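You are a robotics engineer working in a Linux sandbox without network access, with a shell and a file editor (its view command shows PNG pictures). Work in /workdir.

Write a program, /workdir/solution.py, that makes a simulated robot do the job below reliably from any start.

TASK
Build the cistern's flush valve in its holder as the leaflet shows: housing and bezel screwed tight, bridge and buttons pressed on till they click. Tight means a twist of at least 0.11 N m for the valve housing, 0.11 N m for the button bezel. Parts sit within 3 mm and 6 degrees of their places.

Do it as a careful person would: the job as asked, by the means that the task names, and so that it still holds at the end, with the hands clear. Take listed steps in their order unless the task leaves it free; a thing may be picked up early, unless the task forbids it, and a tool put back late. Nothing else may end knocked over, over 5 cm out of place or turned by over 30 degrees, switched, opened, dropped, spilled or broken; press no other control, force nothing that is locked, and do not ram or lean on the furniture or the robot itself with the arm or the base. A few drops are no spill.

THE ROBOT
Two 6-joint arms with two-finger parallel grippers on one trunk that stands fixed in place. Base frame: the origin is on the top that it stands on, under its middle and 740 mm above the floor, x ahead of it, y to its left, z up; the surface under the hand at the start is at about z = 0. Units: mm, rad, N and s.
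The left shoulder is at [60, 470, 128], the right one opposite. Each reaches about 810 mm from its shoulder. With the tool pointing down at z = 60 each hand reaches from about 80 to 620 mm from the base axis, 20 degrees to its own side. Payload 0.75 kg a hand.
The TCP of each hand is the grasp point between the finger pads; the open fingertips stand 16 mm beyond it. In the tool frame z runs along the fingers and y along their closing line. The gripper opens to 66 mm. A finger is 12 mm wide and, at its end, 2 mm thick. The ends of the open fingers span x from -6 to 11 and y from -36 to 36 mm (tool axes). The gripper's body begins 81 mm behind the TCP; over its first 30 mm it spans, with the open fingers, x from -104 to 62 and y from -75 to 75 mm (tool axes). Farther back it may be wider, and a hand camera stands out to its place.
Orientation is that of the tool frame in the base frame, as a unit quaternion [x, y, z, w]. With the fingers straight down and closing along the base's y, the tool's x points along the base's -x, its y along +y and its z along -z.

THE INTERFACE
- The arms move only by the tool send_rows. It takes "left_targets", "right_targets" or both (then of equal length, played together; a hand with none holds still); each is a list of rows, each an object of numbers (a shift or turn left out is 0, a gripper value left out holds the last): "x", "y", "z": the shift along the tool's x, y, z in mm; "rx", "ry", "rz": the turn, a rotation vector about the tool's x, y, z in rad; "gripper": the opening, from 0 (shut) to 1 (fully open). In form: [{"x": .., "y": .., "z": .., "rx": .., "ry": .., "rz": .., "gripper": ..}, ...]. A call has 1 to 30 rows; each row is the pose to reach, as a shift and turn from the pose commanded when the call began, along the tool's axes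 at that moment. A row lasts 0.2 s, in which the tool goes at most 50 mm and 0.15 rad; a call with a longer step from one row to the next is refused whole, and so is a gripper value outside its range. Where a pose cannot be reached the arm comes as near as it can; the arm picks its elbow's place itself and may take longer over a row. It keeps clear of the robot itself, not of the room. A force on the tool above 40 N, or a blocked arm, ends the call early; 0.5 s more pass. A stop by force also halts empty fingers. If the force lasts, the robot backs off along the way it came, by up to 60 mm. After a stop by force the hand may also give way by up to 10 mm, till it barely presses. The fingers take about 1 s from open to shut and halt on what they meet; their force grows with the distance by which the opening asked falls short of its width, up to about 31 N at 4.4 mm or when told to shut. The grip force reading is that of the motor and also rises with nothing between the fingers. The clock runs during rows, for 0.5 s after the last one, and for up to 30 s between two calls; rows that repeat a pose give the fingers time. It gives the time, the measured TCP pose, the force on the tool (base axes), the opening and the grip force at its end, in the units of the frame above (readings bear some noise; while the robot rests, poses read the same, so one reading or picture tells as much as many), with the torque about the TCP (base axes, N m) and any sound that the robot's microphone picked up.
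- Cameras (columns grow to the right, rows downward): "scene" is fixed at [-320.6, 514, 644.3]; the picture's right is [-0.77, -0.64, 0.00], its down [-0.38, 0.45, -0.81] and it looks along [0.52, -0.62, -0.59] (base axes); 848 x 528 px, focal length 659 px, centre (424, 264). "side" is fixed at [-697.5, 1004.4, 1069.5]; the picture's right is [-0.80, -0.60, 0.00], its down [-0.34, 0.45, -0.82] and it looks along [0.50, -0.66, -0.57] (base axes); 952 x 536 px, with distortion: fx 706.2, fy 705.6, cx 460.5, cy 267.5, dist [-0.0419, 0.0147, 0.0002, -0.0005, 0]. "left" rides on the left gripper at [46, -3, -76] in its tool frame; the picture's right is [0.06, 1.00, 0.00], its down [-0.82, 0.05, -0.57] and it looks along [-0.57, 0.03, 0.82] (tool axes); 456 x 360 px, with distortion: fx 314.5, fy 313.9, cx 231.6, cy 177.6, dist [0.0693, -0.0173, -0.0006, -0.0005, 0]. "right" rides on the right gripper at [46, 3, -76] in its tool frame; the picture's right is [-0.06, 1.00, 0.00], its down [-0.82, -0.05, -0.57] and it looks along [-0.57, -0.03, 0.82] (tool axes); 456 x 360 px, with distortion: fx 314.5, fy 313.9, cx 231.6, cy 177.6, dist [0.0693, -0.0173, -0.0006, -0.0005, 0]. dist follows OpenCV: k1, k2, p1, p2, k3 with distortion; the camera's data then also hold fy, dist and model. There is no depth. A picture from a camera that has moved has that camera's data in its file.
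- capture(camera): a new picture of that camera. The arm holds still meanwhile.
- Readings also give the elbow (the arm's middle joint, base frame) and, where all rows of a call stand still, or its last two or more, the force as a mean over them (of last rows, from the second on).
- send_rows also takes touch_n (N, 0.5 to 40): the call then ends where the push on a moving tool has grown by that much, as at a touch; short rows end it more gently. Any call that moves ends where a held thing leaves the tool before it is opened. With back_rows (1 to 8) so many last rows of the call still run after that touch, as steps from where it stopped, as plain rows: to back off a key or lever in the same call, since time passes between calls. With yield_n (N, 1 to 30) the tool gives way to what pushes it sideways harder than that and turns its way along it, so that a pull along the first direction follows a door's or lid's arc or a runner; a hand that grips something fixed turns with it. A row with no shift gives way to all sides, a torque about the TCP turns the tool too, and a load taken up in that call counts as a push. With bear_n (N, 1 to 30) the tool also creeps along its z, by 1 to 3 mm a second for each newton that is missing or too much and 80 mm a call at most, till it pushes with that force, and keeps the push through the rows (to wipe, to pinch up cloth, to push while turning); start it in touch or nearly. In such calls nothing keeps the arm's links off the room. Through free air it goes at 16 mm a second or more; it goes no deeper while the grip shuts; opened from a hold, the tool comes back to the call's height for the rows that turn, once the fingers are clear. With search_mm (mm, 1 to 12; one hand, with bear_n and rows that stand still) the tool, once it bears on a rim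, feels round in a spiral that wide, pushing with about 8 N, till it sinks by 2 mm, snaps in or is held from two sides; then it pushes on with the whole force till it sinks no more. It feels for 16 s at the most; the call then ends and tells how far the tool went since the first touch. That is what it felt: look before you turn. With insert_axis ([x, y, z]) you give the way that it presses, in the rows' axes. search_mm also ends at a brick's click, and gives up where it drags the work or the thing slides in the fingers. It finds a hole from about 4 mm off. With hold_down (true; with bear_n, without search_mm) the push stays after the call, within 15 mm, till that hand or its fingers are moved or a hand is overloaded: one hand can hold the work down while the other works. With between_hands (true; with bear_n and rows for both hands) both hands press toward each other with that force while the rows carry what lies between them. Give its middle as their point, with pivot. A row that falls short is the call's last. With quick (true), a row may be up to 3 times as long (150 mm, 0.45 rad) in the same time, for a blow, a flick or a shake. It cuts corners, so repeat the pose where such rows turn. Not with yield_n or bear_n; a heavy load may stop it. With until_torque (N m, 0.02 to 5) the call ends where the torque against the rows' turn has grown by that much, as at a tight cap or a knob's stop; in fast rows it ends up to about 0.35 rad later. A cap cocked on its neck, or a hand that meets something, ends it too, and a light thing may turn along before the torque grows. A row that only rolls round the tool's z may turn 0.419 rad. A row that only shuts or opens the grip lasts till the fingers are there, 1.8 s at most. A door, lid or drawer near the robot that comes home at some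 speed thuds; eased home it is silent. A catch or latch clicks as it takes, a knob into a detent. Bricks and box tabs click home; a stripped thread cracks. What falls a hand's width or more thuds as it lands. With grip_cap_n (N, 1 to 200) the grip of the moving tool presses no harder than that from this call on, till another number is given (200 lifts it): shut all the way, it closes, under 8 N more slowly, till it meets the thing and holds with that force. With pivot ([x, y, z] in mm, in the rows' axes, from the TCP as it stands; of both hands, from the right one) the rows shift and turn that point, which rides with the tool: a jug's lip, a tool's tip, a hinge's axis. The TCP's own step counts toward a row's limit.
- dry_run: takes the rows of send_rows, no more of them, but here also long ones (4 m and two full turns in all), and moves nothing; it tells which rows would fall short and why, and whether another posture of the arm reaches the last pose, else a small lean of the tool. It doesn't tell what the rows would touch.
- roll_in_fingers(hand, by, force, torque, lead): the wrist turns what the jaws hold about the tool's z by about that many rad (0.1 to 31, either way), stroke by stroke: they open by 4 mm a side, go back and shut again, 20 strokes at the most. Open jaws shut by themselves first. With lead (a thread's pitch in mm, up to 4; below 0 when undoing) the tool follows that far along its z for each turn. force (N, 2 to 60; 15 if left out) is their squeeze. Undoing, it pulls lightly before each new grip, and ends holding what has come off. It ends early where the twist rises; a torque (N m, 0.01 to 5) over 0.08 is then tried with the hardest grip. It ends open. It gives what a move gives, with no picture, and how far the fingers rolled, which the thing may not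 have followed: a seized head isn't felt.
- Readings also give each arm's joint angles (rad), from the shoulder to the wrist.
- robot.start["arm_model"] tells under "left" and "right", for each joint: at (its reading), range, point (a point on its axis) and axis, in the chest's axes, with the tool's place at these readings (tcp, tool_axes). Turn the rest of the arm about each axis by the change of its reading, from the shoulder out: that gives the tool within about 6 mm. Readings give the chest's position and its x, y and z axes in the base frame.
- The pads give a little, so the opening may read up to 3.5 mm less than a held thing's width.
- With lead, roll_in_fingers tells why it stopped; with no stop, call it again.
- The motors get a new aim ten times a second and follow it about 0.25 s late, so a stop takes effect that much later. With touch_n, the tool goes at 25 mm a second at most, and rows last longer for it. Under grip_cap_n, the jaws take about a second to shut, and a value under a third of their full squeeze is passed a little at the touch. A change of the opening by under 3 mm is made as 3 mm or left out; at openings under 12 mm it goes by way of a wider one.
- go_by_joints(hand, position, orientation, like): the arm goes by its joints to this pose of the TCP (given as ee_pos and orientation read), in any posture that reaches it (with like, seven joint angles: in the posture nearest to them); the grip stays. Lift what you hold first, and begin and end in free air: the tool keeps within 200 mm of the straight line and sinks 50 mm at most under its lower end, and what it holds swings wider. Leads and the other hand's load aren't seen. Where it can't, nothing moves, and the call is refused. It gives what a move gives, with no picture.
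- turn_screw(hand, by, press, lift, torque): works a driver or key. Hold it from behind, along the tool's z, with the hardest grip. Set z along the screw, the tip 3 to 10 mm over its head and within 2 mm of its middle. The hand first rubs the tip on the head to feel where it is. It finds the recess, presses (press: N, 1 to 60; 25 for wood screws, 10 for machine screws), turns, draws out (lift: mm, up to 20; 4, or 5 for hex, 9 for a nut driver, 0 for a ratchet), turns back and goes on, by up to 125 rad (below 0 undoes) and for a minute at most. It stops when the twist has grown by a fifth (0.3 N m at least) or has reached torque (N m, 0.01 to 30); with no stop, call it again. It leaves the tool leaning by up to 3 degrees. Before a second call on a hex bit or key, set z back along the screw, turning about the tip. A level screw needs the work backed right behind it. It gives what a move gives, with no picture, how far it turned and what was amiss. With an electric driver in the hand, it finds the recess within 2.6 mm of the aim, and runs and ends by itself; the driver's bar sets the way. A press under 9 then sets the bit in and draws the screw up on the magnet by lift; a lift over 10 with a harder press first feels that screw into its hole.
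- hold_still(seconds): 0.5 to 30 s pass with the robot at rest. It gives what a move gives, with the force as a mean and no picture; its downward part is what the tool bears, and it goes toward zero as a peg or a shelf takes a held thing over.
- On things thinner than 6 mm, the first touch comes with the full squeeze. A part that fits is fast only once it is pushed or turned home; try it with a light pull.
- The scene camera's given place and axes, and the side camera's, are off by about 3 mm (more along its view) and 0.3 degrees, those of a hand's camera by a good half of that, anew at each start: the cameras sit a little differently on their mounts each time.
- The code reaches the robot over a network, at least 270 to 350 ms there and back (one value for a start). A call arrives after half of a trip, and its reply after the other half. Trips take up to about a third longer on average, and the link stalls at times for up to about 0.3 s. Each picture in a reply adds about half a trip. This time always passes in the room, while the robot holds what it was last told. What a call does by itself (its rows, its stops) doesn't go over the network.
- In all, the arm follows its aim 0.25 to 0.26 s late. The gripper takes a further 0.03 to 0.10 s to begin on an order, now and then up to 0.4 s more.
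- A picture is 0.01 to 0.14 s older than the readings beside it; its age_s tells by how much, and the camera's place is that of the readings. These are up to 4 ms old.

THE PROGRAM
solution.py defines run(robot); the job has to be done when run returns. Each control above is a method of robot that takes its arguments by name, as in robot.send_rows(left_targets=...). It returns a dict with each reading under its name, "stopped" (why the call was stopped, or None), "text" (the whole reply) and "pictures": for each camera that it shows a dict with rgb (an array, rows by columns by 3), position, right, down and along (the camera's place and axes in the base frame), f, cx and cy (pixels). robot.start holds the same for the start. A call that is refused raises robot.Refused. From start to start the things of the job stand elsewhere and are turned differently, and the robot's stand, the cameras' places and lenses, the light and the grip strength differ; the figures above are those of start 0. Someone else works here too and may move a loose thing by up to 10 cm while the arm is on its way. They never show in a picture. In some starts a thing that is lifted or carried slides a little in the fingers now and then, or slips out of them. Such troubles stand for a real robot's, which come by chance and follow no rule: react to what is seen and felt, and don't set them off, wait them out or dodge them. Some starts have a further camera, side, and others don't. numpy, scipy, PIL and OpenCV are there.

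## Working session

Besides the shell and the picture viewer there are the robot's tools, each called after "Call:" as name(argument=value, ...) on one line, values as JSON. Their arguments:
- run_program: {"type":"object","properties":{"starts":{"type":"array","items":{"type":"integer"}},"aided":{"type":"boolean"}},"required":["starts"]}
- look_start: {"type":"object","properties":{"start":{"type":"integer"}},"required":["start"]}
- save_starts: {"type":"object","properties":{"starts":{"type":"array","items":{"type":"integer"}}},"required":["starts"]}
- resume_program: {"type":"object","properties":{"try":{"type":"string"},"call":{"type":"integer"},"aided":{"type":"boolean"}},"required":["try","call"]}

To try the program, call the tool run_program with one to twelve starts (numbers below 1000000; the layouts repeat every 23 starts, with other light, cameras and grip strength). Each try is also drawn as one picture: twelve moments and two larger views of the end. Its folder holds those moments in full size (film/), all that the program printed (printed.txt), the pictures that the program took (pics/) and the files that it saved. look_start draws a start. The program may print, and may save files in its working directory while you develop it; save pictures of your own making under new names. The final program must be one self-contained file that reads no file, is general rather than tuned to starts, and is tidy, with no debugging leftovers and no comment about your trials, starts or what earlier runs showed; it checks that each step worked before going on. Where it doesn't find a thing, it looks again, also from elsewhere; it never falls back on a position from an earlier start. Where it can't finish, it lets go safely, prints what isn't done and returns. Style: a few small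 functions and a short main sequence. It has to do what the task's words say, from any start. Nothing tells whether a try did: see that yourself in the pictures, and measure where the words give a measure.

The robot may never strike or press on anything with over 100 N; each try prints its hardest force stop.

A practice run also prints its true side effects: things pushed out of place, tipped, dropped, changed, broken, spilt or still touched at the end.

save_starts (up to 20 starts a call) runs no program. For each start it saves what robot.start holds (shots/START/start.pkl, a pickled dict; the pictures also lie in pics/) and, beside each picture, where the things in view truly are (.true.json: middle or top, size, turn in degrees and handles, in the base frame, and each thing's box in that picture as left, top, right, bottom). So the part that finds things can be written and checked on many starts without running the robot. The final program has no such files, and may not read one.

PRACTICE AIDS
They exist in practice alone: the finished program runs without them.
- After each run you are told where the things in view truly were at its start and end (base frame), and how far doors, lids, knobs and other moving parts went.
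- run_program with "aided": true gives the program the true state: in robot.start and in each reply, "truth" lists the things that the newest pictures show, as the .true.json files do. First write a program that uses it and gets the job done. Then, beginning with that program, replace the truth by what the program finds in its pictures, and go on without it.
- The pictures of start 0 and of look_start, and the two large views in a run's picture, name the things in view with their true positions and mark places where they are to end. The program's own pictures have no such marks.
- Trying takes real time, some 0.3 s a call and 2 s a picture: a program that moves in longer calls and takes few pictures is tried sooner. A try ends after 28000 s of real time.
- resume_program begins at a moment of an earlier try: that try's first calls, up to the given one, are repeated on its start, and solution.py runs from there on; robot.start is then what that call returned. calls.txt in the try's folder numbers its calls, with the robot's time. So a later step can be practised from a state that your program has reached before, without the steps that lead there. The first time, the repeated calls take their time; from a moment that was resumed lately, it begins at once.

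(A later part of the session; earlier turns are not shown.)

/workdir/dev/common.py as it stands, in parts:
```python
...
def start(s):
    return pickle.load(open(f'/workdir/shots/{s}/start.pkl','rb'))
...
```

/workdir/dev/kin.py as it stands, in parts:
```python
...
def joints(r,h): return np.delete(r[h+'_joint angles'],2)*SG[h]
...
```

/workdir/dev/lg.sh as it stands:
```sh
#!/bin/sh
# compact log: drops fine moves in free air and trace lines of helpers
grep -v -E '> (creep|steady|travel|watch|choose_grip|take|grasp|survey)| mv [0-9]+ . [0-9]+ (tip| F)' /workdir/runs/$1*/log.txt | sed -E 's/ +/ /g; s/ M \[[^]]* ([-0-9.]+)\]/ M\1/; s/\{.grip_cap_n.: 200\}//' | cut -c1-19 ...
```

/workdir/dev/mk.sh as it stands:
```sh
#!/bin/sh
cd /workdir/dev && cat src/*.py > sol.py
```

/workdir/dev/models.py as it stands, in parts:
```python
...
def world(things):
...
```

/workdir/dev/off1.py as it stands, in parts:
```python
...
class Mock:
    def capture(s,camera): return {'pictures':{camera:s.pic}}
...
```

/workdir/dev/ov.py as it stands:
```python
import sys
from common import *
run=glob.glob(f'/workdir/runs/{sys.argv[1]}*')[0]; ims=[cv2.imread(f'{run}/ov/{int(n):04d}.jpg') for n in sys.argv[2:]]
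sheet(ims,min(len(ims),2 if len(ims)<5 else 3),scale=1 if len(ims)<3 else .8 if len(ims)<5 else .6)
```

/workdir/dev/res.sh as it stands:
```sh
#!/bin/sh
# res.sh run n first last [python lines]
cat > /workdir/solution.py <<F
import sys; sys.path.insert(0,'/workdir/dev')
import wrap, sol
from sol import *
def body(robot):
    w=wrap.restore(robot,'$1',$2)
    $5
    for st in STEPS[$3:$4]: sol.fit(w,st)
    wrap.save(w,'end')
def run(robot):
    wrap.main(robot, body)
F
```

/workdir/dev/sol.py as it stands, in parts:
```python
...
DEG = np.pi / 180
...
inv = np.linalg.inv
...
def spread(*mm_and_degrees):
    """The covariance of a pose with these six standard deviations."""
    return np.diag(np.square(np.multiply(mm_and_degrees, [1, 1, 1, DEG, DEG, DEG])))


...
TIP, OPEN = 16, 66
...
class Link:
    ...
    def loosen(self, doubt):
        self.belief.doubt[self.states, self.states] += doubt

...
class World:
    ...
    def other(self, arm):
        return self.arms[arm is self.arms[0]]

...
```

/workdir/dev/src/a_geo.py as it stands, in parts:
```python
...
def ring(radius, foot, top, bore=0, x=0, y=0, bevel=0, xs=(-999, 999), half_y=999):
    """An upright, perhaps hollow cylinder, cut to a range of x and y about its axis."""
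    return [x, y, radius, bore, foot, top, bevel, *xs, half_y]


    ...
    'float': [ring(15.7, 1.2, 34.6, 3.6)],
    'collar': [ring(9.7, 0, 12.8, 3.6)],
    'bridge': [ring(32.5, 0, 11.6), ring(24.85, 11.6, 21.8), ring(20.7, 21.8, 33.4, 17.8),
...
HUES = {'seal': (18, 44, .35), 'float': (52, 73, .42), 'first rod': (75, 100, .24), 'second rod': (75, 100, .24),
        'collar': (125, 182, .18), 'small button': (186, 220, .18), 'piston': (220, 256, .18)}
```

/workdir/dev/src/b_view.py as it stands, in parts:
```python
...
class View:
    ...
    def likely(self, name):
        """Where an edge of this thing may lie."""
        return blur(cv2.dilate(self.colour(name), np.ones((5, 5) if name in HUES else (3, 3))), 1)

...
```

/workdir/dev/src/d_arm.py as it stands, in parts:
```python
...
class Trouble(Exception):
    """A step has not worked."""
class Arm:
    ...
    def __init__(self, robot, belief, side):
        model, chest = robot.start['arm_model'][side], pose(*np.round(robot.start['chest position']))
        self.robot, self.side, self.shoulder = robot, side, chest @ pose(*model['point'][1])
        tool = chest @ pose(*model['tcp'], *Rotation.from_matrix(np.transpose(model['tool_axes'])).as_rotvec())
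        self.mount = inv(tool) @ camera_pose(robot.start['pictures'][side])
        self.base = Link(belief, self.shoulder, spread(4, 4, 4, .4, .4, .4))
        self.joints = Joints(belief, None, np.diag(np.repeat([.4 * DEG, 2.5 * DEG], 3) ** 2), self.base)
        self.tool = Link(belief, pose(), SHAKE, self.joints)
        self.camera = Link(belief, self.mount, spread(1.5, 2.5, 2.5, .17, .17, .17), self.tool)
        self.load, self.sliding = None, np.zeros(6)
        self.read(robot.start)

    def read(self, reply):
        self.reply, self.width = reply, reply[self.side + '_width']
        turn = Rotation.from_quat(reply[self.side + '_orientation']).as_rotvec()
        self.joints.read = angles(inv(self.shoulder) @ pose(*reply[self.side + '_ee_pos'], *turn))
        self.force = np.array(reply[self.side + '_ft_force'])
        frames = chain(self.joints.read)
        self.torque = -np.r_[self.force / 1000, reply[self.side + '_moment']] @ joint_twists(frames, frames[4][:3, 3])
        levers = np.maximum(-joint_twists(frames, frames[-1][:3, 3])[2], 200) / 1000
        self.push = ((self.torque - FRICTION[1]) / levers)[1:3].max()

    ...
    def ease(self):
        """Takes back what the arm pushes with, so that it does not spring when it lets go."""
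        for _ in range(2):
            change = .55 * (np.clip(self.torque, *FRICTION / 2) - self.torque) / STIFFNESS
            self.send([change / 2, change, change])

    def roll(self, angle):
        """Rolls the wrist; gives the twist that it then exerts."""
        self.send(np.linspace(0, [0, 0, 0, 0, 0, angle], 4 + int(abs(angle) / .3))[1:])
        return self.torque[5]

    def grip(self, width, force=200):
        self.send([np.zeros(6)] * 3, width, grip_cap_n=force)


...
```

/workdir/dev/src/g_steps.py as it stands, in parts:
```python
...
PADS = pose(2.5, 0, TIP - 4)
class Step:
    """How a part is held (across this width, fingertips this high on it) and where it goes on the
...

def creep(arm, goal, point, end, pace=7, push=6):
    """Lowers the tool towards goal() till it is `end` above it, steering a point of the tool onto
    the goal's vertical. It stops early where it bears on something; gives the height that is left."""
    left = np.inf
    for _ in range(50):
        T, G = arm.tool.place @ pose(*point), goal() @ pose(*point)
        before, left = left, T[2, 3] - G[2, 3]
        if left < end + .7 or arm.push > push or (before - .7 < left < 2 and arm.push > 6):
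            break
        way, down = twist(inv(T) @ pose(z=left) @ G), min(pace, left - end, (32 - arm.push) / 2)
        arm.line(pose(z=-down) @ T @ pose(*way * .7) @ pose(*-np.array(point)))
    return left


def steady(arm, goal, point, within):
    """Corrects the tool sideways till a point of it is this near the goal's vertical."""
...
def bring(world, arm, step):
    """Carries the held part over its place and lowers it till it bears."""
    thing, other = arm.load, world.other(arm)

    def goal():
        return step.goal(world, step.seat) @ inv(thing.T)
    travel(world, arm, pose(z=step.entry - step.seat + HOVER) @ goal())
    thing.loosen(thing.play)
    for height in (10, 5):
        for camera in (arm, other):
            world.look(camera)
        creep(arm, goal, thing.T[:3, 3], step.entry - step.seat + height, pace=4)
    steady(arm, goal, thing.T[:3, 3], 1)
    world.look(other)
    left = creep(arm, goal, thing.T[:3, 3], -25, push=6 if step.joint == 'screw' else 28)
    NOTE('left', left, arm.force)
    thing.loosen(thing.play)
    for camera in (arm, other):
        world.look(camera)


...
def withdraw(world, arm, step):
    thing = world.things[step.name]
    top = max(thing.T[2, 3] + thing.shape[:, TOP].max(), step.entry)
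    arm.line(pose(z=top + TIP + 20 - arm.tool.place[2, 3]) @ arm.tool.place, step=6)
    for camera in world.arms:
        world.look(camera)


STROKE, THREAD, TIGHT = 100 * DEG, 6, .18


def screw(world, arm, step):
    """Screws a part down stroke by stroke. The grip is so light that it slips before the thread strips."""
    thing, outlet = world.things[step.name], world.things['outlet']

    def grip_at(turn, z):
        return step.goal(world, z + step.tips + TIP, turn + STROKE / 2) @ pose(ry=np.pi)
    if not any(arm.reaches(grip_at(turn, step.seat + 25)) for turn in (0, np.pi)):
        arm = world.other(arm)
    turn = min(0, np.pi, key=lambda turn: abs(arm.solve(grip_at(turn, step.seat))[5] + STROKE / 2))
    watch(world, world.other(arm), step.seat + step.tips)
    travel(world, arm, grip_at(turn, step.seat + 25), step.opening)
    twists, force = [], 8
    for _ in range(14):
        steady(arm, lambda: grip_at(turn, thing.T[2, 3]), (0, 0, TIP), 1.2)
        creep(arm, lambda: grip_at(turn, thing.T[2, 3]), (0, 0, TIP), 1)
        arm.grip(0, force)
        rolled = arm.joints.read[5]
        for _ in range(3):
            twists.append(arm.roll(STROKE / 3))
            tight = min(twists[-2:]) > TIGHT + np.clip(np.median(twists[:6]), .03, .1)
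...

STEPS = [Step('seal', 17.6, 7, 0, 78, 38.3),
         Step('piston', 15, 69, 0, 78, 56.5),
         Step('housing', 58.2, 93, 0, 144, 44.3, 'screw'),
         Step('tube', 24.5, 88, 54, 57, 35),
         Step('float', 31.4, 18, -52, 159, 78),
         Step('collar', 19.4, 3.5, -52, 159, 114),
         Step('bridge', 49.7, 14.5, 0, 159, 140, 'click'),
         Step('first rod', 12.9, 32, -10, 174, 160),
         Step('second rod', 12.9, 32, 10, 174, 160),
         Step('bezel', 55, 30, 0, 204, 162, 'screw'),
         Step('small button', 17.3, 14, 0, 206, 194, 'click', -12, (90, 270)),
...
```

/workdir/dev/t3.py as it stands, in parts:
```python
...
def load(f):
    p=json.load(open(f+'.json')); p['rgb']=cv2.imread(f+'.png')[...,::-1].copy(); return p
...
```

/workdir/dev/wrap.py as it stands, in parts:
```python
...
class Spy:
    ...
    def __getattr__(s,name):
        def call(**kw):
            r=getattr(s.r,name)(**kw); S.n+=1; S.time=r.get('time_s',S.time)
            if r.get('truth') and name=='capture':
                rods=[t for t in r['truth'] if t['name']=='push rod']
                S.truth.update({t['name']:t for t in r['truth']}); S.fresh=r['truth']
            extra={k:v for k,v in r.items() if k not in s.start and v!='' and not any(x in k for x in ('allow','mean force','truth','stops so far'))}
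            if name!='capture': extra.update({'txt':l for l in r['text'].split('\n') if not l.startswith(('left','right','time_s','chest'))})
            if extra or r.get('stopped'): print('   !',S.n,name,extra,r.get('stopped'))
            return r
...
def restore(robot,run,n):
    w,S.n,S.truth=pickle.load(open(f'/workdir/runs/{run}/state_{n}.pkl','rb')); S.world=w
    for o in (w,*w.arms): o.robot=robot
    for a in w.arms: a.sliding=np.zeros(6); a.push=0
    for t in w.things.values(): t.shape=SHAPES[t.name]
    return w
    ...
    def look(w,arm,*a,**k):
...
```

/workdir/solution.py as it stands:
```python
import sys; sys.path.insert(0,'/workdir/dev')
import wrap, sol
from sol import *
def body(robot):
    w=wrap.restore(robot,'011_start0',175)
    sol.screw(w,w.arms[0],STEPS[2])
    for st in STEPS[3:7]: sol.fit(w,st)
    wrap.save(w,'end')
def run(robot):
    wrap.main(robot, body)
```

```bash
cd /workdir/dev; python3 - <<'E'
p='src/a_geo.py'; s=open(p).read()
s=s.replace("'collar': (125,","'collar': (112,").replace("ring(9.7, 0, 12.8, 3.6)","ring(9.7, .3, 13.4, 3.6)"); open(p,'w').write(s)
p='src/b_view.py'; s=open(p).read()
s=s.replace("np.ones((5, 5) if name in HUES","np.ones((7, 7) if name in HUES"); open(p,'w').write(s)
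p='src/g_steps.py'; s=open(p).read()
s=s.replace("(before - .7 < left < 2 and arm.push > 6)","(left < home and arm.push > 3)").replace("pace=7, push=6):","pace=7, push=6, home=1.5):")
s=s.replace("    left = np.inf\n    for _ in range(50):","    for _ in range(50):").replace("before, left = left, T[2, 3] - G[2, 3]","left = T[2, 3] - G[2, 3]")
s=s.replace("-25, push=","-4, push=")
s=s.replace("24.5, 88, 54, 57, 35)","24.5, 92, 54, 57, 38)").replace("159, 114)","159, 114.3)").replace("19.4, 3.5,","19.4, 4,")
open(p,'w').write(s)
E
sh mk.sh; sh res.sh 013_start0 428 7 10 "wrap.S.part='bridge'; arm=w.arms[1]; th=w.things['bridge']; w.things['tube'].T[2,3]=38; goal=lambda: th.place@pose(z=11.6+4,rz=170*DEG)@pose(ry=np.pi)@inv(PADS); arm.grip(55); sol.creep(arm,goal,(0,0,TIP),-8,push=28,home=-9); print(arm.reply['text'],arm.reply.keys()); arm.ease(); th.loosen(spread(.3,.3,2,.5,.5,.5)); sol.withdraw(w,arm,STEPS[6])"
```

```text
(no output)
```

Call:
resume_program(try="013_start0", call=428, aided=true)

```text
start 0: the program ran to its end; ended at 1110 s after 242 calls; force stops 0; side effects: none; picture: runs/014_start0/film.png
truly, at the start (base frame, mm): rubber seal middle [89.0, 183.0, 9.0], turned -86.0 degrees; valve piston middle [-16.0, 140.0, 44.0], turned -103.0 degrees; overflow tube middle [170.0, -242.0, 63.0], turned -90.0 degrees; float middle [198.0, 109.0, 18.0], turned -89.0 degrees; stop collar middle [167.0, 282.0, 7.0], turned -62.0 degrees; push rod middle [170.0, -152.0, 30.0], turned -90.0 degrees; push rod middle [170.0, -192.0, 30.0], turned -90.0 degrees; valve housing middle [76.0, 263.0, 55.0], turned -92.0 degrees; valve bridge middle [71.0, -193.0, 17.0], turned -82.0 degrees; button bezel middle [244.0, -350.0, 22.0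], turned -86.0 degrees; large flush button middle [-43.0, -236.0, 11.0], turned -56.0 degrees; small flush button middle [162.0, -386.0, 11.0], turned -129.0 degrees; leaflet middle [452.0, 127.0, 133.0], turned -74.0 degrees; valve outlet middle [130.0, -6.0, 81.0], turned -90.0 degrees
truly, at the end (base frame, mm): rubber seal middle [129.0, 0.0, 47.0], turned -169.0 degrees; valve piston middle [130.0, -1.0, 100.0], turned 175.0 degrees; overflow tube middle [96.0, 42.0, 93.0], turned 157.0 degrees; float middle [161.0, -42.0, 96.0], turned 119.0 degrees; stop collar middle [161.0, -42.0, 121.0], turned 140.0 degrees; push rod middle [136.0, -9.0, 174.0], turned 139.0 degrees; push rod middle [124.0, 7.0, 174.0], turned 134.0 degrees; valve housing middle [130.0, -1.0, 93.0], turned 135.0 degrees; valve bridge middle [127.0, 3.0, 157.0], turned 128.0 degrees; button bezel middle [130.0, -1.0, 184.0], turned 163.0 degrees; large flush button middle [-43.0, -236.0, 11.0], turned -56.0 degrees; small flush button middle [162.0, -386.0, 11.0], turned -129.0 degrees; valve outlet middle [126.0, 4.0, 81.0], turned 127.0 degrees; leaflet middle [452.0, 127.0, 133.0], turned -74.0 degrees
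```

```bash
cd /workdir; sed -n '1,/fit first/p' runs/014_start0/log.txt | grep -v -E '^(left|right|chest|time)' | sed -E 's/ +/ /g; s/ M \[[^]]* ([-0-9.]+)\]/ M\1/'| cut -c1-420; sh dev/lg.sh 014 | sed -n '/fit first/,/> screw/p' | sed -E 's/ w [0-9.]+ $//' | grep -v -E 'look.*rod (loose|held)'; python3 - <<'E'
import pickle,numpy as np
M=pickle.load(open('runs/014_start0/moves.pkl','rb'))
print(' '.join(f'{m[6][5]:.2f}' if m[4][5]>0 else f'|{m[0]}|' for m in M if abs(m[4][5])>.3 and m[-1]=='screw'))
E
sed -n '/> screw/,$p' runs/014_start0/log.txt | grep -E 'look|TROUBLE|!' | cut -c1-200
```

```text
 mv 429 r 3 tip[0.7 0.0 52.2] F [-1.1 -13.1 -6.7] M0.02 w 55.5 {'grip_cap_n': 200}
> creep #429 t=712
 mv 430 r 3 tip[0.1 -1.5 45.2] F [-0.3 0.6 3.8] M-0.02 w 55.5 
 mv 431 r 3 tip[-1.7 0.1 37.9] F [-0.3 0.4 5.0] M-0.09 w 55.5 
 mv 432 r 3 tip[0.6 0.6 26.6] F [3.6 18.4 3.7] M-0.01 w 55.5 
 mv 433 r 3 tip[0.4 0.9 21.1] F [1.4 15.9 4.2] M0.01 w 55.5 
 mv 434 r 3 tip[-0.3 -1.4 14.5] F [2.9 17.9 3.4] M-0.01 w 55.5 
 mv 435 r 3 tip[-0.1 -1.3 11.4] F [1.4 13.2 7.7] M-0.06 w 55.1 
 mv 436 r 3 tip[-0.2 -1.3 11.4] F [-1.9 -3.0 7.6] M0.01 w 55.1 
 mv 437 r 3 tip[-0.3 -1.3 11.1] F [-0.7 3.5 19.3] M-0.08 w 55.1 
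 mv 438 r 3 tip[-0.8 -1.4 10.9] F [-2.2 -11.4 19.1] M0.01 w 55.1 
 ! 439 send_rows {'heard': 'snap', 'txt': 'heard: snap'} None
 mv 439 r 3 tip[-0.8 -1.2 10.5] F [-4.5 -15.1 17.4] M-0.03 w 55.1 
 mv 440 r 3 tip[-0.5 -1.4 10.4] F [-4.7 -13.4 21.7] M-0.14 w 55.1 
 mv 441 r 3 tip[-0.6 -1.4 10.4] F [-5.8 -17.6 21.6] M-0.17 w 55.1 
 mv 442 r 3 tip[-1.5 -0.1 10.3] F [-1.9 -3.7 0.5] M-0.06 w 55.1 
 mv 443 r 3 tip[-1.5 0.0 10.3] F [-1.7 -3.4 -0.6] M-0.08 w 55.1 
 mv 444 r 10 tip[-1.6 3.7 55.5] F [-2.0 -15.0 -6.0] M0.04 w 55.5 
 look 445 l bridge set 0.52/1.0/2 [-0.4 0.4 140.4 0.1 0.4 0.9] true[6 0] z[140 174] tilt 0 yaw 0 
 look 446 r bridge set 0.64/0.7/2 [-0.6 0.5 140.6 0.1 0.3 1.1] true[6 0] z[140 174] tilt 0 yaw 0 
> fit first rod #446 t=734
> fit first rod #446 t=734
 chosen ['right', (0, 70), (0, 170)]
 mv 459 r 10 part[146.5 46.9 54.4 1.0 0.3 -7.3] F [0.4 2.3 -6.5] M-0.05
 > bring first rod #460 t=759
 mv 461 r 19 part[-10.7 1.7 190.4 -0.5 -0.2 -0.1] F [-2.8 -17.9 -8.1] M-0.01
 mv 464 r 3 part[-11.0 0.3 186.2 -0.3 0.1 -0.2] F [3.6 23.0 8.0] M-0.06
 mv 465 r 3 part[-10.3 0.1 184.4 0.2 -0.0 -0.2] F [3.8 20.6 7.0] M-0.04
 mv 468 r 3 part[-10.5 0.1 180.6 0.2 0.1 -0.2] F [2.3 20.3 6.7] M-0.03
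 mv 469 r 3 part[-9.9 0.3 179.9 0.1 -0.2 0.1] F [2.9 16.1 5.5] M0.01
 mv 470 r 3 part[-8.9 0.2 175.7 -0.3 -0.0 0.1] F [2.7 13.5 2.7] M0.01
 mv 471 r 3 part[-9.7 0.2 177.4 -0.1 -0.1 0.0] F [0.3 -4.4 -5.3] M-0.03
 mv 473 r 3 part[-9.3 -0.2 172.4 0.3 -0.1 -0.0] F [4.1 20.3 8.3] M0.01
 mv 474 r 3 part[-9.9 -0.9 166.1 0.3 0.2 -0.1] F [1.8 9.6 3.0] M-0.03
 mv 475 r 3 part[-9.3 -0.3 159.5 0.1 0.2 -0.2] F [2.2 13.0 5.1] M-0.01
 mv 476 r 3 part[-9.3 0.1 152.4 -0.2 -0.4 0.1] F [1.9 14.2 5.2] M-0.02
 NOTE left [-7.62] [1.90 14.20 5.20]
 > let_go first rod #478 t=785
 look 483 l first rod set 0.59/0.6/0 [-10.0 0.5 152.3 -0.2 -0.5 0.0] true[-9 0] z[152 196] tilt 0 yaw 9 true[190 45] z[8 52] tilt 0 yaw 2 
 look 484 r first rod set 0.63/0.6/1 [-9.9 0.5 152.2 -0.0 -0.1 0.0] true[-9 0] z[152 196] tilt 0 yaw 9 true[190 45] z[8 52] tilt 0 yaw 2 
> fit second rod #484 t=794
 chosen ['right', (0, 70), (0, 180)]
 mv 497 r 10 part[187.8 47.9 55.3 0.3 -0.1 -17.7] F [0.7 1.7 -5.9] M0.05
 > bring second rod #498 t=818
 mv 499 r 14 part[10.3 0.5 189.3 -0.2 -0.6 0.1] F [-2.4 -15.2 -7.8] M0.07
 mv 502 r 3 part[10.4 -0.6 184.5 -0.5 -0.0 0.2] F [2.1 16.3 5.8] M-0.06
 mv 505 r 3 part[9.8 -0.8 178.8 -0.7 0.0 0.1] F [2.7 19.4 5.5] M-0.04
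 mv 507 r 3 part[10.2 0.9 171.7 0.0 -0.1 -0.2] F [3.0 18.7 5.2] M0.03
 mv 508 r 3 part[9.9 0.5 171.4 0.9 -0.0 -0.3] F [2.1 16.2 5.6] M-0.03
 mv 509 r 3 part[10.3 -0.0 161.0 0.3 -0.0 0.1] F [-0.3 -1.0 2.9] M-0.04
 mv 510 r 3 part[10.0 0.0 155.1 -0.2 0.1 0.1] F [-0.4 -2.6 1.0] M0.04
 NOTE left [-4.89] [-0.40 -2.60 1.00]
 > let_go second rod #512 t=837
 look 517 l second rod set 0.49/0.4/1 [9.6 0.3 152.8 -0.5 0.2 0.1] true[-10 -1] z[152 196] tilt 0 yaw 9 true[10 0] z[152 196] tilt 0 yaw 19 
 look 518 r second rod set 0.66/0.6/1 [9.9 0.3 152.6 -0.1 0.3 0.1] true[-10 -1] z[152 196] tilt 0 yaw 9 true[10 0] z[152 196] tilt 0 yaw 19 
> fit bezel #518 t=846
 chosen ['right', (0, 30), (0, 170)]
 look 521 r bezel loose 0.46/1.0/2 [344.5 126.4 -0.2 0.1 -0.0 91.9] true[344 125] z[0 44] tilt 0 yaw 6 
 look 526 r bezel loose 0.43/1.0/2 [344.4 126.4 -0.1 0.2 -0.0 91.9] true[344 125] z[0 44] tilt 0 yaw 6 
 look 530 r bezel loose 0.45/1.0/2 [344.4 126.3 -0.0 0.2 -0.0 91.9] true[344 125] z[0 44] tilt 0 yaw 6 
 mv 532 r 10 part[344.1 128.4 47.1 0.7 -1.0 -48.2] F [1.2 1.4 -7.4] M0.07
 look 533 r bezel held 0.45/0.9/1 [343.5 129.4 47.4 1.7 -2.1 -48.2] grip[-2.1 0.3 1.1 0.1 1.8] true[344 127] z[47 92] tilt 1 yaw 6 
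 > bring bezel #533 t=873
 mv 534 r 22 part[-1.3 -0.8 216.4 -0.9 0.1 0.1] F [-2.2 -18.7 -9.6] M0.00
 look 535 r bezel held 0.47/0.9/1 [-0.6 -1.1 216.9 -1.9 0.1 0.0] grip[-1.2 0.2 1.6 0.1 0.9] true[-1 -2] z[214 262] tilt 3 yaw 54 
 look 536 l bezel held 0.43/0.8/1 [-0.6 -1.1 216.7 -1.8 0.1 0.0] grip[-1.2 0.2 1.5 0.1 1.0] true[-1 -2] z[214 262] tilt 3 yaw 54 | low secon:0.25 
 mv 537 r 3 part[-1.4 -0.6 213.6 -0.5 -0.0 0.1] F [3.5 23.7 8.5] M-0.06
 look 538 r bezel held 0.48/0.9/0 [-1.4 -0.7 213.9 -0.5 0.0 -0.0] grip[-1.2 0.2 1.5 0.1 0.9] true[-1 -1] z[212 258] tilt 1 yaw 54 | low colla:0.34 
 look 539 l bezel held 0.44/0.8/1 [-1.4 -0.7 213.7 -0.5 0.0 -0.0] grip[-1.2 0.2 1.5 0.1 1.0] true[-1 -1] z[212 258] tilt 1 yaw 54 | low secon:0.18 
 mv 540 r 3 part[0.5 1.2 209.7 0.1 0.0 -0.2] F [3.5 23.2 9.1] M-0.03
 mv 541 r 3 part[2.1 1.4 213.9 0.0 -0.1 0.2] F [-1.4 -12.0 -7.1] M0.00
 mv 542 r 3 part[1.4 0.4 215.9 0.3 0.0 0.2] F [-2.0 -15.9 -9.3] M0.02
 mv 543 r 3 part[0.6 0.6 216.4 0.1 -0.0 -0.3] F [-3.2 -17.2 -8.6] M0.03
 look 544 l bezel held 0.46/0.8/1 [0.5 0.6 216.2 0.1 -0.0 -0.3] grip[-1.2 0.2 1.5 0.1 1.0] true[-0 -0] z[215 260] tilt 1 yaw 54 | low secon:0.25 
 mv 545 r 3 part[-1.5 -0.6 209.6 0.1 -0.0 -0.2] F [3.4 22.0 9.6] M-0.06
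 mv 546 r 3 part[-0.5 -0.6 203.0 0.3 -0.1 0.1] F [2.3 19.5 6.1] M-0.05
 mv 547 r 3 part[0.5 -0.5 195.8 0.3 -0.1 0.2] F [2.5 21.3 8.1] M-0.03
 mv 548 r 3 part[-0.5 -0.5 189.9 0.3 -0.1 0.2] F [2.0 17.5 5.8] M0.00
 mv 549 r 3 part[0.2 -0.8 183.0 -0.1 0.2 -0.1] F [2.3 18.4 6.2] M0.01
 mv 550 r 3 part[0.2 -0.0 174.2 -0.1 0.1 -0.2] F [1.9 20.3 5.6] M-0.01
 mv 551 r 3 part[0.2 -0.2 168.7 -0.2 0.1 0.3] F [2.7 19.7 7.0] M0.01
 mv 552 r 3 part[-0.6 0.5 168.6 1.0 -0.2 0.3] F [2.5 17.4 9.6] M-0.03
 mv 553 r 3 part[-1.4 0.8 168.2 1.4 -0.4 -0.1] F [1.0 3.9 11.2] M0.05
 NOTE left [6.24] [1.00 3.90 11.20]
 look 554 r bezel held 0.37/0.8/1 [-0.4 0.4 168.9 0.6 -0.1 -0.1] grip[-0.7 0.0 2.0 -0.1 0.2] true[1 -0] z[168 212] tilt 0 yaw 54 
 look 555 l bezel held 0.37/0.8/1 [-0.4 0.4 168.8 0.6 -0.1 -0.1] grip[-0.8 0.0 1.9 -0.1 0.2] true[1 -0] z[168 212] tilt 0 yaw 54 
 > let_go bezel #555 t=906
 look 560 l bezel set 0.36/1.0/0 [-0.4 0.4 168.8 0.6 -0.1 -0.1] true[1 -0] z[168 212] tilt 0 yaw 54 
 look 561 r bezel set 0.44/0.9/1 [-0.6 0.3 167.9 -0.3 0.2 -0.1] true[1 -0] z[168 212] tilt 0 yaw 54 
 > screw bezel #561 t=916
0.02 0.01 0.03 |572| 0.04 0.09 0.04 |580| 0.04 0.03 0.06 |588| 0.03 0.02 0.04 |595| 0.02 0.01 0.04 |602| 0.03 0.00 0.01 |609| 0.04 0.04 0.02 |616| 0.04 0.03 0.03 |623| 0.07 0.02 0.04 |631| 0.07 0.01 0.08 |638| 0.02 0.03 0.12 |645| 0.30 0.07 0.02 |652| -0.02 0.10 0.18 |661| 0.17 0.25 0.01 |670|
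 look 571 l bezel set 0.39/0.6/0 [-0.6 0.3 168.4 -0.3 0.4 -0.1] true[-0 -0] z[168 212] tilt 0 yaw -43   
 look 579 l bezel set 0.36/0.6/1 [-0.6 0.3 167.7 -0.2 0.5 -0.1] true[-0 -0] z[167 211] tilt 0 yaw -143   
 look 587 l bezel set 0.43/0.6/0 [-0.6 0.4 167.3 -0.1 0.5 -0.1] true[-0 -0] z[167 211] tilt 0 yaw 119   
 look 594 l bezel set 0.38/0.6/0 [-0.5 0.3 166.6 -0.1 0.5 -0.1] true[-0 -0] z[166 210] tilt 0 yaw 20   
 look 601 l bezel set 0.39/0.6/0 [-0.6 0.3 166.1 -0.2 0.6 -0.1] true[1 1] z[166 210] tilt 0 yaw -81   
 look 608 l bezel set 0.33/0.6/1 [-0.6 0.3 166.1 -0.2 0.6 -0.1] true[-0 -0] z[165 209] tilt 0 yaw -179   
 look 615 l bezel set 0.31/0.6/0 [-0.6 0.3 166.1 -0.1 0.6 -0.1] true[-0 -0] z[165 209] tilt 0 yaw 82   
 look 622 l bezel set 0.35/0.6/1 [-0.6 0.3 166.1 -0.1 0.6 -0.1] true[-0 -0] z[164 208] tilt 0 yaw -17   
 look 630 l bezel set 0.33/0.6/1 [-0.5 0.3 166.1 -0.1 0.6 -0.1] true[-0 -0] z[163 207] tilt 0 yaw -117   
 look 637 l bezel set 0.34/0.6/1 [-0.5 0.3 166.1 -0.1 0.6 -0.1] true[-0 -0] z[163 207] tilt 0 yaw 144   
 look 644 l bezel set 0.34/0.6/1 [-0.5 0.3 166.1 -0.1 0.6 -0.1] true[-0 -0] z[162 206] tilt 0 yaw 49   
 look 651 l bezel set 0.36/0.6/1 [-0.5 0.1 162.9 0.0 0.8 -0.1] true[-0 0] z[162 206] tilt 0 yaw 35 | low float:0.11 colla:0.00 
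 look 660 l bezel set 0.39/0.5/0 [-0.4 0.2 163.1 0.1 0.7 -0.1] true[-0 1] z[162 206] tilt 0 yaw 36 | low float:0.03 colla:0.00 
 look 669 l bezel set 0.41/0.5/0 [-0.4 0.1 162.8 0.1 0.8 -0.1] true[-1 -0] z[162 206] tilt 0 yaw 36 | low float:0.10 colla:0.00 
   TROUBLE in screw the bezel does not get tight
   TROUBLE in fit the bezel does not get tight
```

```bash
cd /workdir/dev; python3 ov.py 014 644 651 660 669; sed -n '/mv 641/,$p' ../runs/014_start0/log.txt | grep mv | sed -E 's/ +/ /g' | cut -c1-110
```

```text
 mv 641 r 4 tip[3.4 -1.8 29.5] F [-1.8 -15.7 -3.3] M [0.25 0.02 0.04] w 55.5 
 mv 642 r 4 tip[1.5 -2.1 29.2] F [0.2 -1.3 0.0] M [-0.01 0.09 0.12] w 55.1 
 mv 643 r 3 tip[1.5 -2.1 29.2] F [1.4 1.9 0.5] M [-0.28 -0.02 -0.01] w 65.0 {'grip_cap_n': 200}
 mv 645 r 8 tip[2.0 1.8 29.6] F [-0.5 -8.1 -3.9] M [0.18 0.07 0.00] w 65.0 
 mv 646 r 3 tip[2.0 1.7 29.5] F [-0.9 -3.5 0.1] M [0.04 -0.01 0.01] w 55.5 {'grip_cap_n': 8}
 mv 647 r 4 tip[3.2 0.6 29.7] F [-0.9 -7.6 0.1] M [0.23 0.09 0.31] w 55.5 
 mv 648 r 4 tip[2.2 -1.7 29.4] F [1.1 8.8 6.1] M [-0.27 0.17 0.05] w 52.4 
 mv 649 r 4 tip[1.7 -2.6 29.5] F [0.2 1.1 -0.6] M [-0.25 -0.01 0.01] w 52.4 
 mv 650 r 3 tip[1.3 -2.6 29.5] F [0.0 1.0 1.1] M [-0.24 -0.04 -0.03] w 65.4 {'grip_cap_n': 200}
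 mv 652 r 8 tip[1.4 3.1 32.8] F [0.4 6.0 3.1] M [-0.09 0.07 0.03] w 65.4 
 mv 653 r 3 tip[2.6 2.9 31.8] F [-0.1 -1.3 -3.5] M [0.25 -0.05 -0.02] w 65.4 
 mv 654 r 3 tip[1.8 1.7 27.8] F [2.9 19.6 4.7] M [-0.24 -0.03 -0.07] w 65.4 
 mv 655 r 3 tip[2.2 1.5 28.1] F [2.3 17.6 4.3] M [-0.24 0.02 -0.06] w 52.8 {'grip_cap_n': 8}
 mv 656 r 4 tip[3.3 -0.3 28.4] F [2.1 16.0 2.7] M [-0.10 -0.05 -0.02] w 52.8 
 mv 657 r 4 tip[3.6 -2.5 28.4] F [1.4 13.2 2.7] M [0.10 0.16 0.10] w 52.8 
 mv 658 r 4 tip[2.9 -3.5 28.5] F [1.6 6.7 0.2] M [0.16 0.15 0.18] w 52.8 
 mv 659 r 3 tip[2.9 -3.6 28.5] F [0.9 6.0 -1.2] M [0.17 -0.08 0.04] w 65.0 {'grip_cap_n': 200}
 mv 661 r 8 tip[3.2 -1.5 28.1] F [1.0 5.3 -1.3] M [-0.26 -0.07 -0.01] w 65.0 
 mv 662 r 3 tip[2.9 -0.9 28.1] F [1.1 10.5 1.1] M [-0.14 0.13 0.04] w 65.0 
 mv 663 r 3 tip[1.0 1.5 28.0] F [2.0 14.3 2.6] M [0.06 -0.12 0.00] w 65.0 
 mv 664 r 3 tip[2.1 1.7 27.7] F [0.6 8.2 -0.2] M [0.03 -0.09 0.00] w 53.6 {'grip_cap_n': 8}
 mv 665 r 4 tip[1.9 1.2 27.6] F [1.6 10.6 -0.9] M [0.06 -0.14 0.18] w 52.8 
 mv 666 r 4 tip[3.6 -0.8 28.0] F [0.2 -3.0 -1.8] M [0.21 0.01 0.26] w 53.6 
 mv 667 r 4 tip[2.0 -4.1 28.5] F [0.5 7.2 0.2] M [-0.03 -0.04 0.01] w 46.0 
 mv 668 r 3 tip[2.1 -3.2 28.6] F [1.0 6.8 -0.8] M [0.06 -0.08 0.04] w 65.0 {'grip_cap_n': 200}
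 mv 670 r 8 tip[0.7 2.2 28.6] F [1.6 12.7 1.7] M [0.22 -0.10 -0.02] w 65.0 
```

View /workdir/dev/m.png

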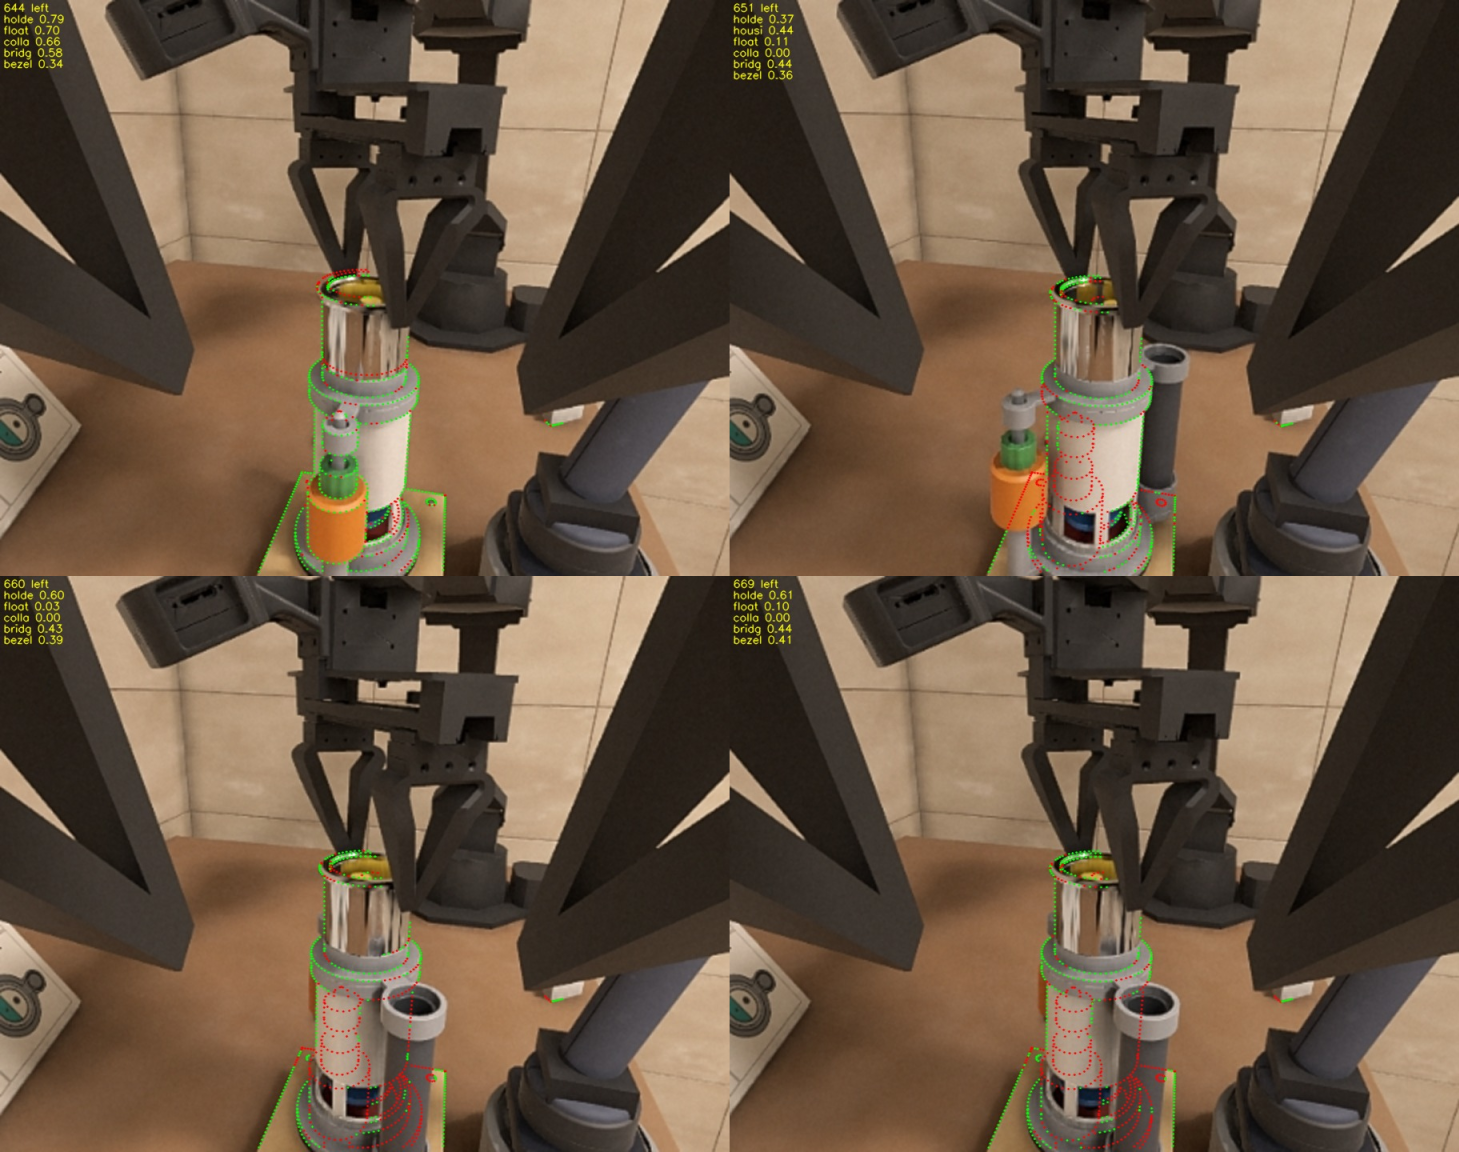

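```bash
cd /workdir; cat > solution.py <<'E'
import numpy as np
def run(robot):
    side='right' if robot.start['right_ee_pos'][1]>-60 else 'left'; key='bezel' if side=='right' else 'housing'
    def send(rows,**k): return robot.send_rows(**{side+'_targets':rows},**k)
    def tr():
        t={x['name']:x for x in robot.capture(camera='left' if side=='right' else 'right')['truth']}
        o=t['valve outlet']; p=[v for k,v in t.items() if key in k][0]
        return o['yaw'],o['foot_top_z'],(p['yaw']-o['yaw']+180)%360-180
    r=send([{'gripper':0}]*3,grip_cap_n=20); print(tr())
    if side=='right': r=send([{'rz':.2*(i+1)} for i in range(6)])
    for i in range(40):
        r=send([{'rz':.044}]*3)
        print(i,round(r[side+'_joint angles'][-1]*57.3,1),r[side+'_moment'][2],r[side+'_ft_force'][2],r[side+'_width'],r.get('heard',''),tr() if i%3==2 else '')
E
```

```text
(no output)
```

Call:
resume_program(try="014_start0", call=638, aided=true)

```text
start 0: the program ran to its end; ended at 1126 s after 56 calls; force stops 0; side effects: ut flush bezel is still touched; picture: runs/015_start0/film.png
truly, at the start (base frame, mm): rubber seal middle [89.0, 183.0, 9.0], turned -86.0 degrees; valve piston middle [-16.0, 140.0, 44.0], turned -103.0 degrees; overflow tube middle [170.0, -242.0, 63.0], turned -90.0 degrees; float middle [198.0, 109.0, 18.0], turned -89.0 degrees; stop collar middle [167.0, 282.0, 7.0], turned -62.0 degrees; push rod middle [170.0, -152.0, 30.0], turned -90.0 degrees; push rod middle [170.0, -192.0, 30.0], turned -90.0 degrees; valve housing middle [76.0, 263.0, 55.0], turned -92.0 degrees; valve bridge middle [71.0, -193.0, 17.0], turned -82.0 degrees; button bezel middle [244.0, -350.0, 22.0], turned -86.0 degrees; large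 flush button middle [-43.0, -236.0, 11.0], turned -56.0 degrees; small flush button middle [162.0, -386.0, 11.0], turned -129.0 degrees; leaflet middle [452.0, 127.0, 133.0], turned -74.0 degrees; valve outlet middle [130.0, -6.0, 81.0], turned -90.0 degrees
truly, at the end (base frame, mm): rubber seal middle [133.0, -2.0, 51.0], turned -31.0 degrees; valve piston middle [137.0, -5.0, 103.0], turned -45.0 degrees; overflow tube middle [132.0, -57.0, 94.0], turned -64.0 degrees; float middle [140.0, 47.0, 102.0], turned -103.0 degrees; stop collar middle [142.0, 45.0, 127.0], turned -85.0 degrees; push rod middle [143.0, 1.0, 178.0], turned -82.0 degrees; push rod middle [141.0, -20.0, 177.0], turned -82.0 degrees; valve housing middle [136.0, -4.0, 97.0], turned -87.0 degrees; valve bridge middle [140.0, -13.0, 160.0], turned -94.0 degrees; button bezel middle [142.0, -10.0, 187.0], turned -59.0 degrees; large flush button middle [-43.0, -236.0, 11.0], turned -56.0 degrees; small flush button middle [162.0, -386.0, 11.0], turned -129.0 degrees; valve outlet middle [135.0, -9.0, 84.0], turned -94.0 degrees; leaflet middle [452.0, 127.0, 133.0], turned -74.0 degrees
(-94.0, [2.0, 160.0], 144.0)
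0 15.2 0.04 -1.2 55.1  
1 17.8 0.01 -0.4 55.1  
2 20.1 0.09 0.0 55.1  (-94.0, [2.0, 160.0], 68.0)
3 22.7 0.05 0.5 55.1  
4 25.1 0.05 0.3 55.1  
5 27.9 0.13 0.0 55.1  (-94.0, [2.0, 160.0], 60.0)
6 30.0 0.1 0.0 55.1  
7 32.2 0.11 -0.8 55.1  
8 34.8 0.15 -0.1 55.1  (-94.0, [2.0, 160.0], 53.0)
9 37.2 0.15 0.7 55.1  
10 39.8 0.22 4.7 55.1  
11 42.2 0.19 1.8 55.1  (-94.0, [2.0, 159.0], 46.0)
12 44.5 0.24 -0.4 55.1  
13 46.9 0.25 0.3 55.1  
14 49.2 0.28 -0.1 55.1  (-94.0, [2.0, 159.0], 39.0)
15 52.0 0.22 -0.1 55.1  
16 54.5 0.23 -0.3 54.7  
17 56.7 0.28 -1.0 54.3  (-94.0, [2.0, 159.0], 36.0)
18 58.7 0.36 1.4 54.3  
19 60.6 0.46 2.0 54.3  
20 62.8 0.56 -1.1 54.3  (-94.0, [2.0, 159.0], 36.0)
21 64.9 0.55 10.6 54.3  
22 67.5 0.54 -0.8 54.7  
23 71.8 0.27 0.5 54.3  (-94.0, [2.0, 159.0], 36.0)
24 74.4 0.32 -0.7 54.0  
25 76.5 0.37 1.0 53.6  
26 78.5 0.37 3.4 53.6  (-94.0, [2.0, 160.0], 36.0)
27 80.6 0.42 4.3 53.6  
28 85.8 0.09 1.2 52.4  
29 87.7 0.2 -0.2 51.7  (-94.0, [2.0, 161.0], 36.0)
30 90.9 0.07 7.5 50.9  
31 92.1 0.29 5.5 50.5  
32 94.9 0.18 6.5 49.8  (-94.0, [2.0, 163.0], 35.0)
33 95.3 0.58 6.0 50.2  
34 96.0 0.88 3.5 50.2  
35 102.3 0.23 5.7 47.1  (-94.0, [1.0, 164.0], 35.0)
36 106.0 -0.02 11.4 45.6  
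37 106.6 0.33 5.6 45.6  
38 111.2 0.05 11.4 42.2  (-94.0, [-1.0, 167.0], 35.0)
39 113.4 0.15 -2.7 40.7
```

Call:
resume_program(try="013_start0", call=242, aided=true)

```text
start 0: the program ran to its end; ended at 495 s after 55 calls; force stops 0; side effects: ut flush housing is still touched; ut flush base is still touched; picture: runs/016_start0/film.png
truly, at the start (base frame, mm): rubber seal middle [89.0, 183.0, 9.0], turned -86.0 degrees; valve piston middle [-16.0, 140.0, 44.0], turned -103.0 degrees; overflow tube middle [170.0, -242.0, 63.0], turned -90.0 degrees; float middle [198.0, 109.0, 18.0], turned -89.0 degrees; stop collar middle [167.0, 282.0, 7.0], turned -62.0 degrees; push rod middle [170.0, -152.0, 30.0], turned -90.0 degrees; push rod middle [170.0, -192.0, 30.0], turned -90.0 degrees; valve housing middle [76.0, 263.0, 55.0], turned -92.0 degrees; valve bridge middle [71.0, -193.0, 17.0], turned -82.0 degrees; button bezel middle [244.0, -350.0, 22.0], turned -86.0 degrees; large flush button middle [-43.0, -236.0, 11.0], turned -56.0 degrees; small flush button middle [162.0, -386.0, 11.0], turned -129.0 degrees; leaflet middle [452.0, 127.0, 133.0], turned -74.0 degrees; valve outlet middle [130.0, -6.0, 81.0], turned -90.0 degrees
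truly, at the end (base frame, mm): rubber seal middle [131.0, -4.0, 52.0], turned -30.0 degrees; valve piston middle [131.0, -9.0, 105.0], turned -48.0 degrees; overflow tube middle [170.0, -242.0, 63.0], turned -90.0 degrees; float middle [198.0, 109.0, 18.0], turned -89.0 degrees; stop collar middle [167.0, 282.0, 7.0], turned -62.0 degrees; push rod middle [170.0, -152.0, 30.0], turned -90.0 degrees; push rod middle [170.0, -192.0, 30.0], turned -90.0 degrees; valve housing middle [131.0, -9.0, 98.0], turned -86.0 degrees; valve bridge middle [71.0, -193.0, 17.0], turned -82.0 degrees; button bezel middle [244.0, -350.0, 22.0], turned -86.0 degrees; large flush button middle [-43.0, -236.0, 11.0], turned -56.0 degrees; small flush button middle [162.0, -386.0, 11.0], turned -129.0 degrees; valve outlet middle [130.0, -13.0, 85.0], turned -94.0 degrees; leaflet middle [452.0, 127.0, 133.0], turned -74.0 degrees
(-93.0, [2.0, 159.0], 34.0)
0 39.0 0.12 3.2 56.2  
1 36.5 0.05 -1.0 56.2  
2 34.2 0.12 0.9 56.2  (-94.0, [2.0, 159.0], 28.0)
3 31.9 0.18 4.1 56.2  
4 29.3 0.14 -0.5 56.2  
5 27.0 0.15 -0.2 56.2  (-94.0, [2.0, 159.0], 21.0)
6 24.9 0.26 -0.2 56.2  
7 22.4 0.22 -0.4 56.2  
8 20.1 0.28 -0.5 56.2  (-94.0, [2.0, 159.0], 14.0)
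9 17.6 0.29 0.7 56.2  
10 15.2 0.24 0.2 56.2  
11 12.8 0.31 -0.2 56.2  (-94.0, [2.0, 159.0], 8.0)
12 11.8 0.53 0.4 56.2  
13 10.0 0.69 1.6 56.2  
14 7.7 0.69 0.8 56.2  (-94.0, [2.0, 159.0], 8.0)
15 5.2 0.72 2.4 56.2  
16 2.3 0.66 0.9 56.6  
17 -0.4 0.62 1.6 56.6  (-94.0, [1.0, 161.0], 7.0)
18 -3.9 0.45 5.6 56.2  
19 -6.8 0.4 4.4 55.9  
20 -8.5 0.57 4.4 55.9  (-94.0, [0.0, 164.0], 7.0)
21 -10.2 0.64 5.1 55.9  
22 -15.2 0.27 4.4 54.3  
23 -18.1 0.24 0.0 53.6  (-94.0, [-1.0, 167.0], 8.0)
24 -20.0 0.32 6.1 53.2  
25 -22.3 0.37 5.5 52.8  
26 -24.5 0.43 -1.2 52.4  (-94.0, [-1.0, 168.0], 7.0)
27 -29.3 0.01 4.4 50.2  
28 -31.5 0.07 4.8 49.0  
29 -33.8 0.16 6.5 47.9  (-93.0, [-1.0, 170.0], 7.0)
30 -35.2 0.28 6.2 47.9  
31 -38.1 0.26 6.7 46.0  
32 -41.2 0.1 6.5 43.7  (-93.0, [-3.0, 172.0], 8.0)
33 -41.6 0.51 -1.6 43.7  
34 -41.9 0.87 4.2 43.7  
35 -42.2 1.24 10.2 43.7  (-93.0, [-2.0, 171.0], 7.0)
36 -42.9 1.46 -0.1 43.7  
37 -43.5 1.87 2.9 43.7  
38 -43.4 0.05 -2.3 43.3  (-94.0, [-1.0, 170.0], 8.0)
39 -43.6 0.46 -2.1 43.3
```

```bash
cd /workdir/dev; python3 - <<'E'
p='src/d_arm.py'; s=open(p).read()
old=s[s.index("    def roll("):s.index("    def grip(")]
s=s.replace(old,'''    def roll(self, angle, step=.13, **options):
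        """Rolls the wrist; gives the twist that it then exerts."""
        rows = np.linspace(0, [0, 0, 0, 0, 0, angle], 2 + int(abs(angle) / step))
        self.send([*rows[1:], rows[-1]], **options)
        return self.torque[5]

''')
s=s.replace("self.load, self.sliding = None, np.zeros(6)","self.load, self.clicked, self.sliding = None, False, np.zeros(6)")
s=s.replace("        self.force = np.array(","        self.clicked |= any(sound in str(reply.get('heard')) for sound in ('snap', 'click'))\n        self.force = np.array(")
open(p,'w').write(s)
p='src/g_steps.py'; s=open(p).read()
old=s[s.index("STROKE, THREAD"):s.index("def screw(")]
s=s.replace(old,'''STROKE, TIGHT = 100 * DEG, .17


def stroke(arm, twists):
    """Turns the gripped part, in small steps once it resists; tells whether it has got tight."""
    end = arm.joints.read[5] + STROKE
    for _ in range(25):
        idle = np.clip(np.median(twists[:6]), .03, .1)
        if min(twists[-2:]) > idle + TIGHT:
            return True
        if twists[-1] > idle + .06:
            twists.append(arm.roll(2.5 * DEG))
        elif end - arm.joints.read[5] > 5 * DEG:
            twists.append(arm.roll(end - arm.joints.read[5], .05 if arm.reply['stopped'] else .13, until_torque=.08))
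        else:
            break
    return False


''')
s=s.replace('stroke by stroke. The grip is so light that it slips before the thread strips.','stroke by stroke, with the hand upright.')
old=s[s.index("    twists, force = [], 8"):s.index("STEPS = [")]
s=s.replace(old,'''    twists = [.04]
    for _ in range(16):
        steady(arm, lambda: grip_at(turn, thing.T[2, 3]), (0, 0, TIP), 1.2)
        creep(arm, lambda: grip_at(turn, thing.T[2, 3]), (0, 0, TIP), 1)
        arm.grip(0, 25)
        rolled, tight = arm.joints.read[5], stroke(arm, twists)
        if tight:
            arm.ease()
        arm.grip(OPEN)
        thing.loosen(spread(.2, .2, 1.5, .3, .3, .1))
        outlet.loosen(spread(.4, .4, .1, .1, .1, 2))
        world.look(world.other(arm))
        if tight:
            return withdraw(world, arm, step)
        arm.roll(rolled - arm.joints.read[5], .3)
    raise Trouble(f'the {thing.name} does not get tight')


def press(world, arm, step):
    """Presses a part on with the fingertips till it clicks."""
    thing = world.things[step.name]
    x, z, width = PRESSED[step.name]
    hold = thing.hold @ PADS
    hold[:3, 3] = x, 0, z + 4

    def goal():
        return step.goal(world, thing.T[2, 3]) @ hold @ inv(PADS)
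    arm.grip(width)
    creep(arm, goal, (0, 0, TIP), 6)
    steady(arm, goal, (0, 0, TIP), 1.2)
    creep(arm, goal, (0, 0, TIP), -12, 5, 30, lambda left: arm.clicked)
    arm.ease()
    thing.loosen(spread(.5, .5, 3, 1, 1, 1))
    withdraw(world, arm, step)


PRESSED = {'bridge': (0, 11.6, 55), 'small button': (-11, 21.1, 0), 'large button': (10, 21.5, 0)}
''')
s=s.replace("pace=7, push=6, home=1.5):","pace=7, push=6, home=lambda left: False):").replace("(left < home and arm.push > 3)","home(left)")
s=s.replace("-4, push=6 if step.joint == 'screw' else 28)","-5, 7, 6 if step.joint == 'screw' else 28,\n                 lambda left: arm.clicked if step.joint == 'click' else left < 1.5 and arm.push > 3)")
s=s.replace("    thing, other = arm.load, world.other(arm)\n","    thing, other, arm.clicked = arm.load, world.other(arm), False\n")
s=s.replace("        screw(world, arm, step)\n","        screw(world, arm, step)\n    if step.joint == 'click' and not arm.clicked:\n        press(world, arm, step)\n")
s=s.replace("174, 160)","174, 152.3)").replace("204, 162, 'screw'","197, 168.3, 'screw'").replace("159, 140, 'click'","159, 140.3, 'click'").replace("Step('bridge', 49.7, 14.5","Step('bridge', 49.7, 14")
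open(p,'w').write(s)
p='wrap.py'; s=open(p).read()
s=s.replace("a.push=0","a.push=0; a.clicked=False").replace("'chest'))","'chest','heard'))")
open(p,'w').write(s)
E
sh mk.sh; sh res.sh 014_start0 561 10 12 "sol.screw(w,w.arms[1],STEPS[9])"; python3 ov.py 014 526 535 560 630
```

```text
(no output)
```

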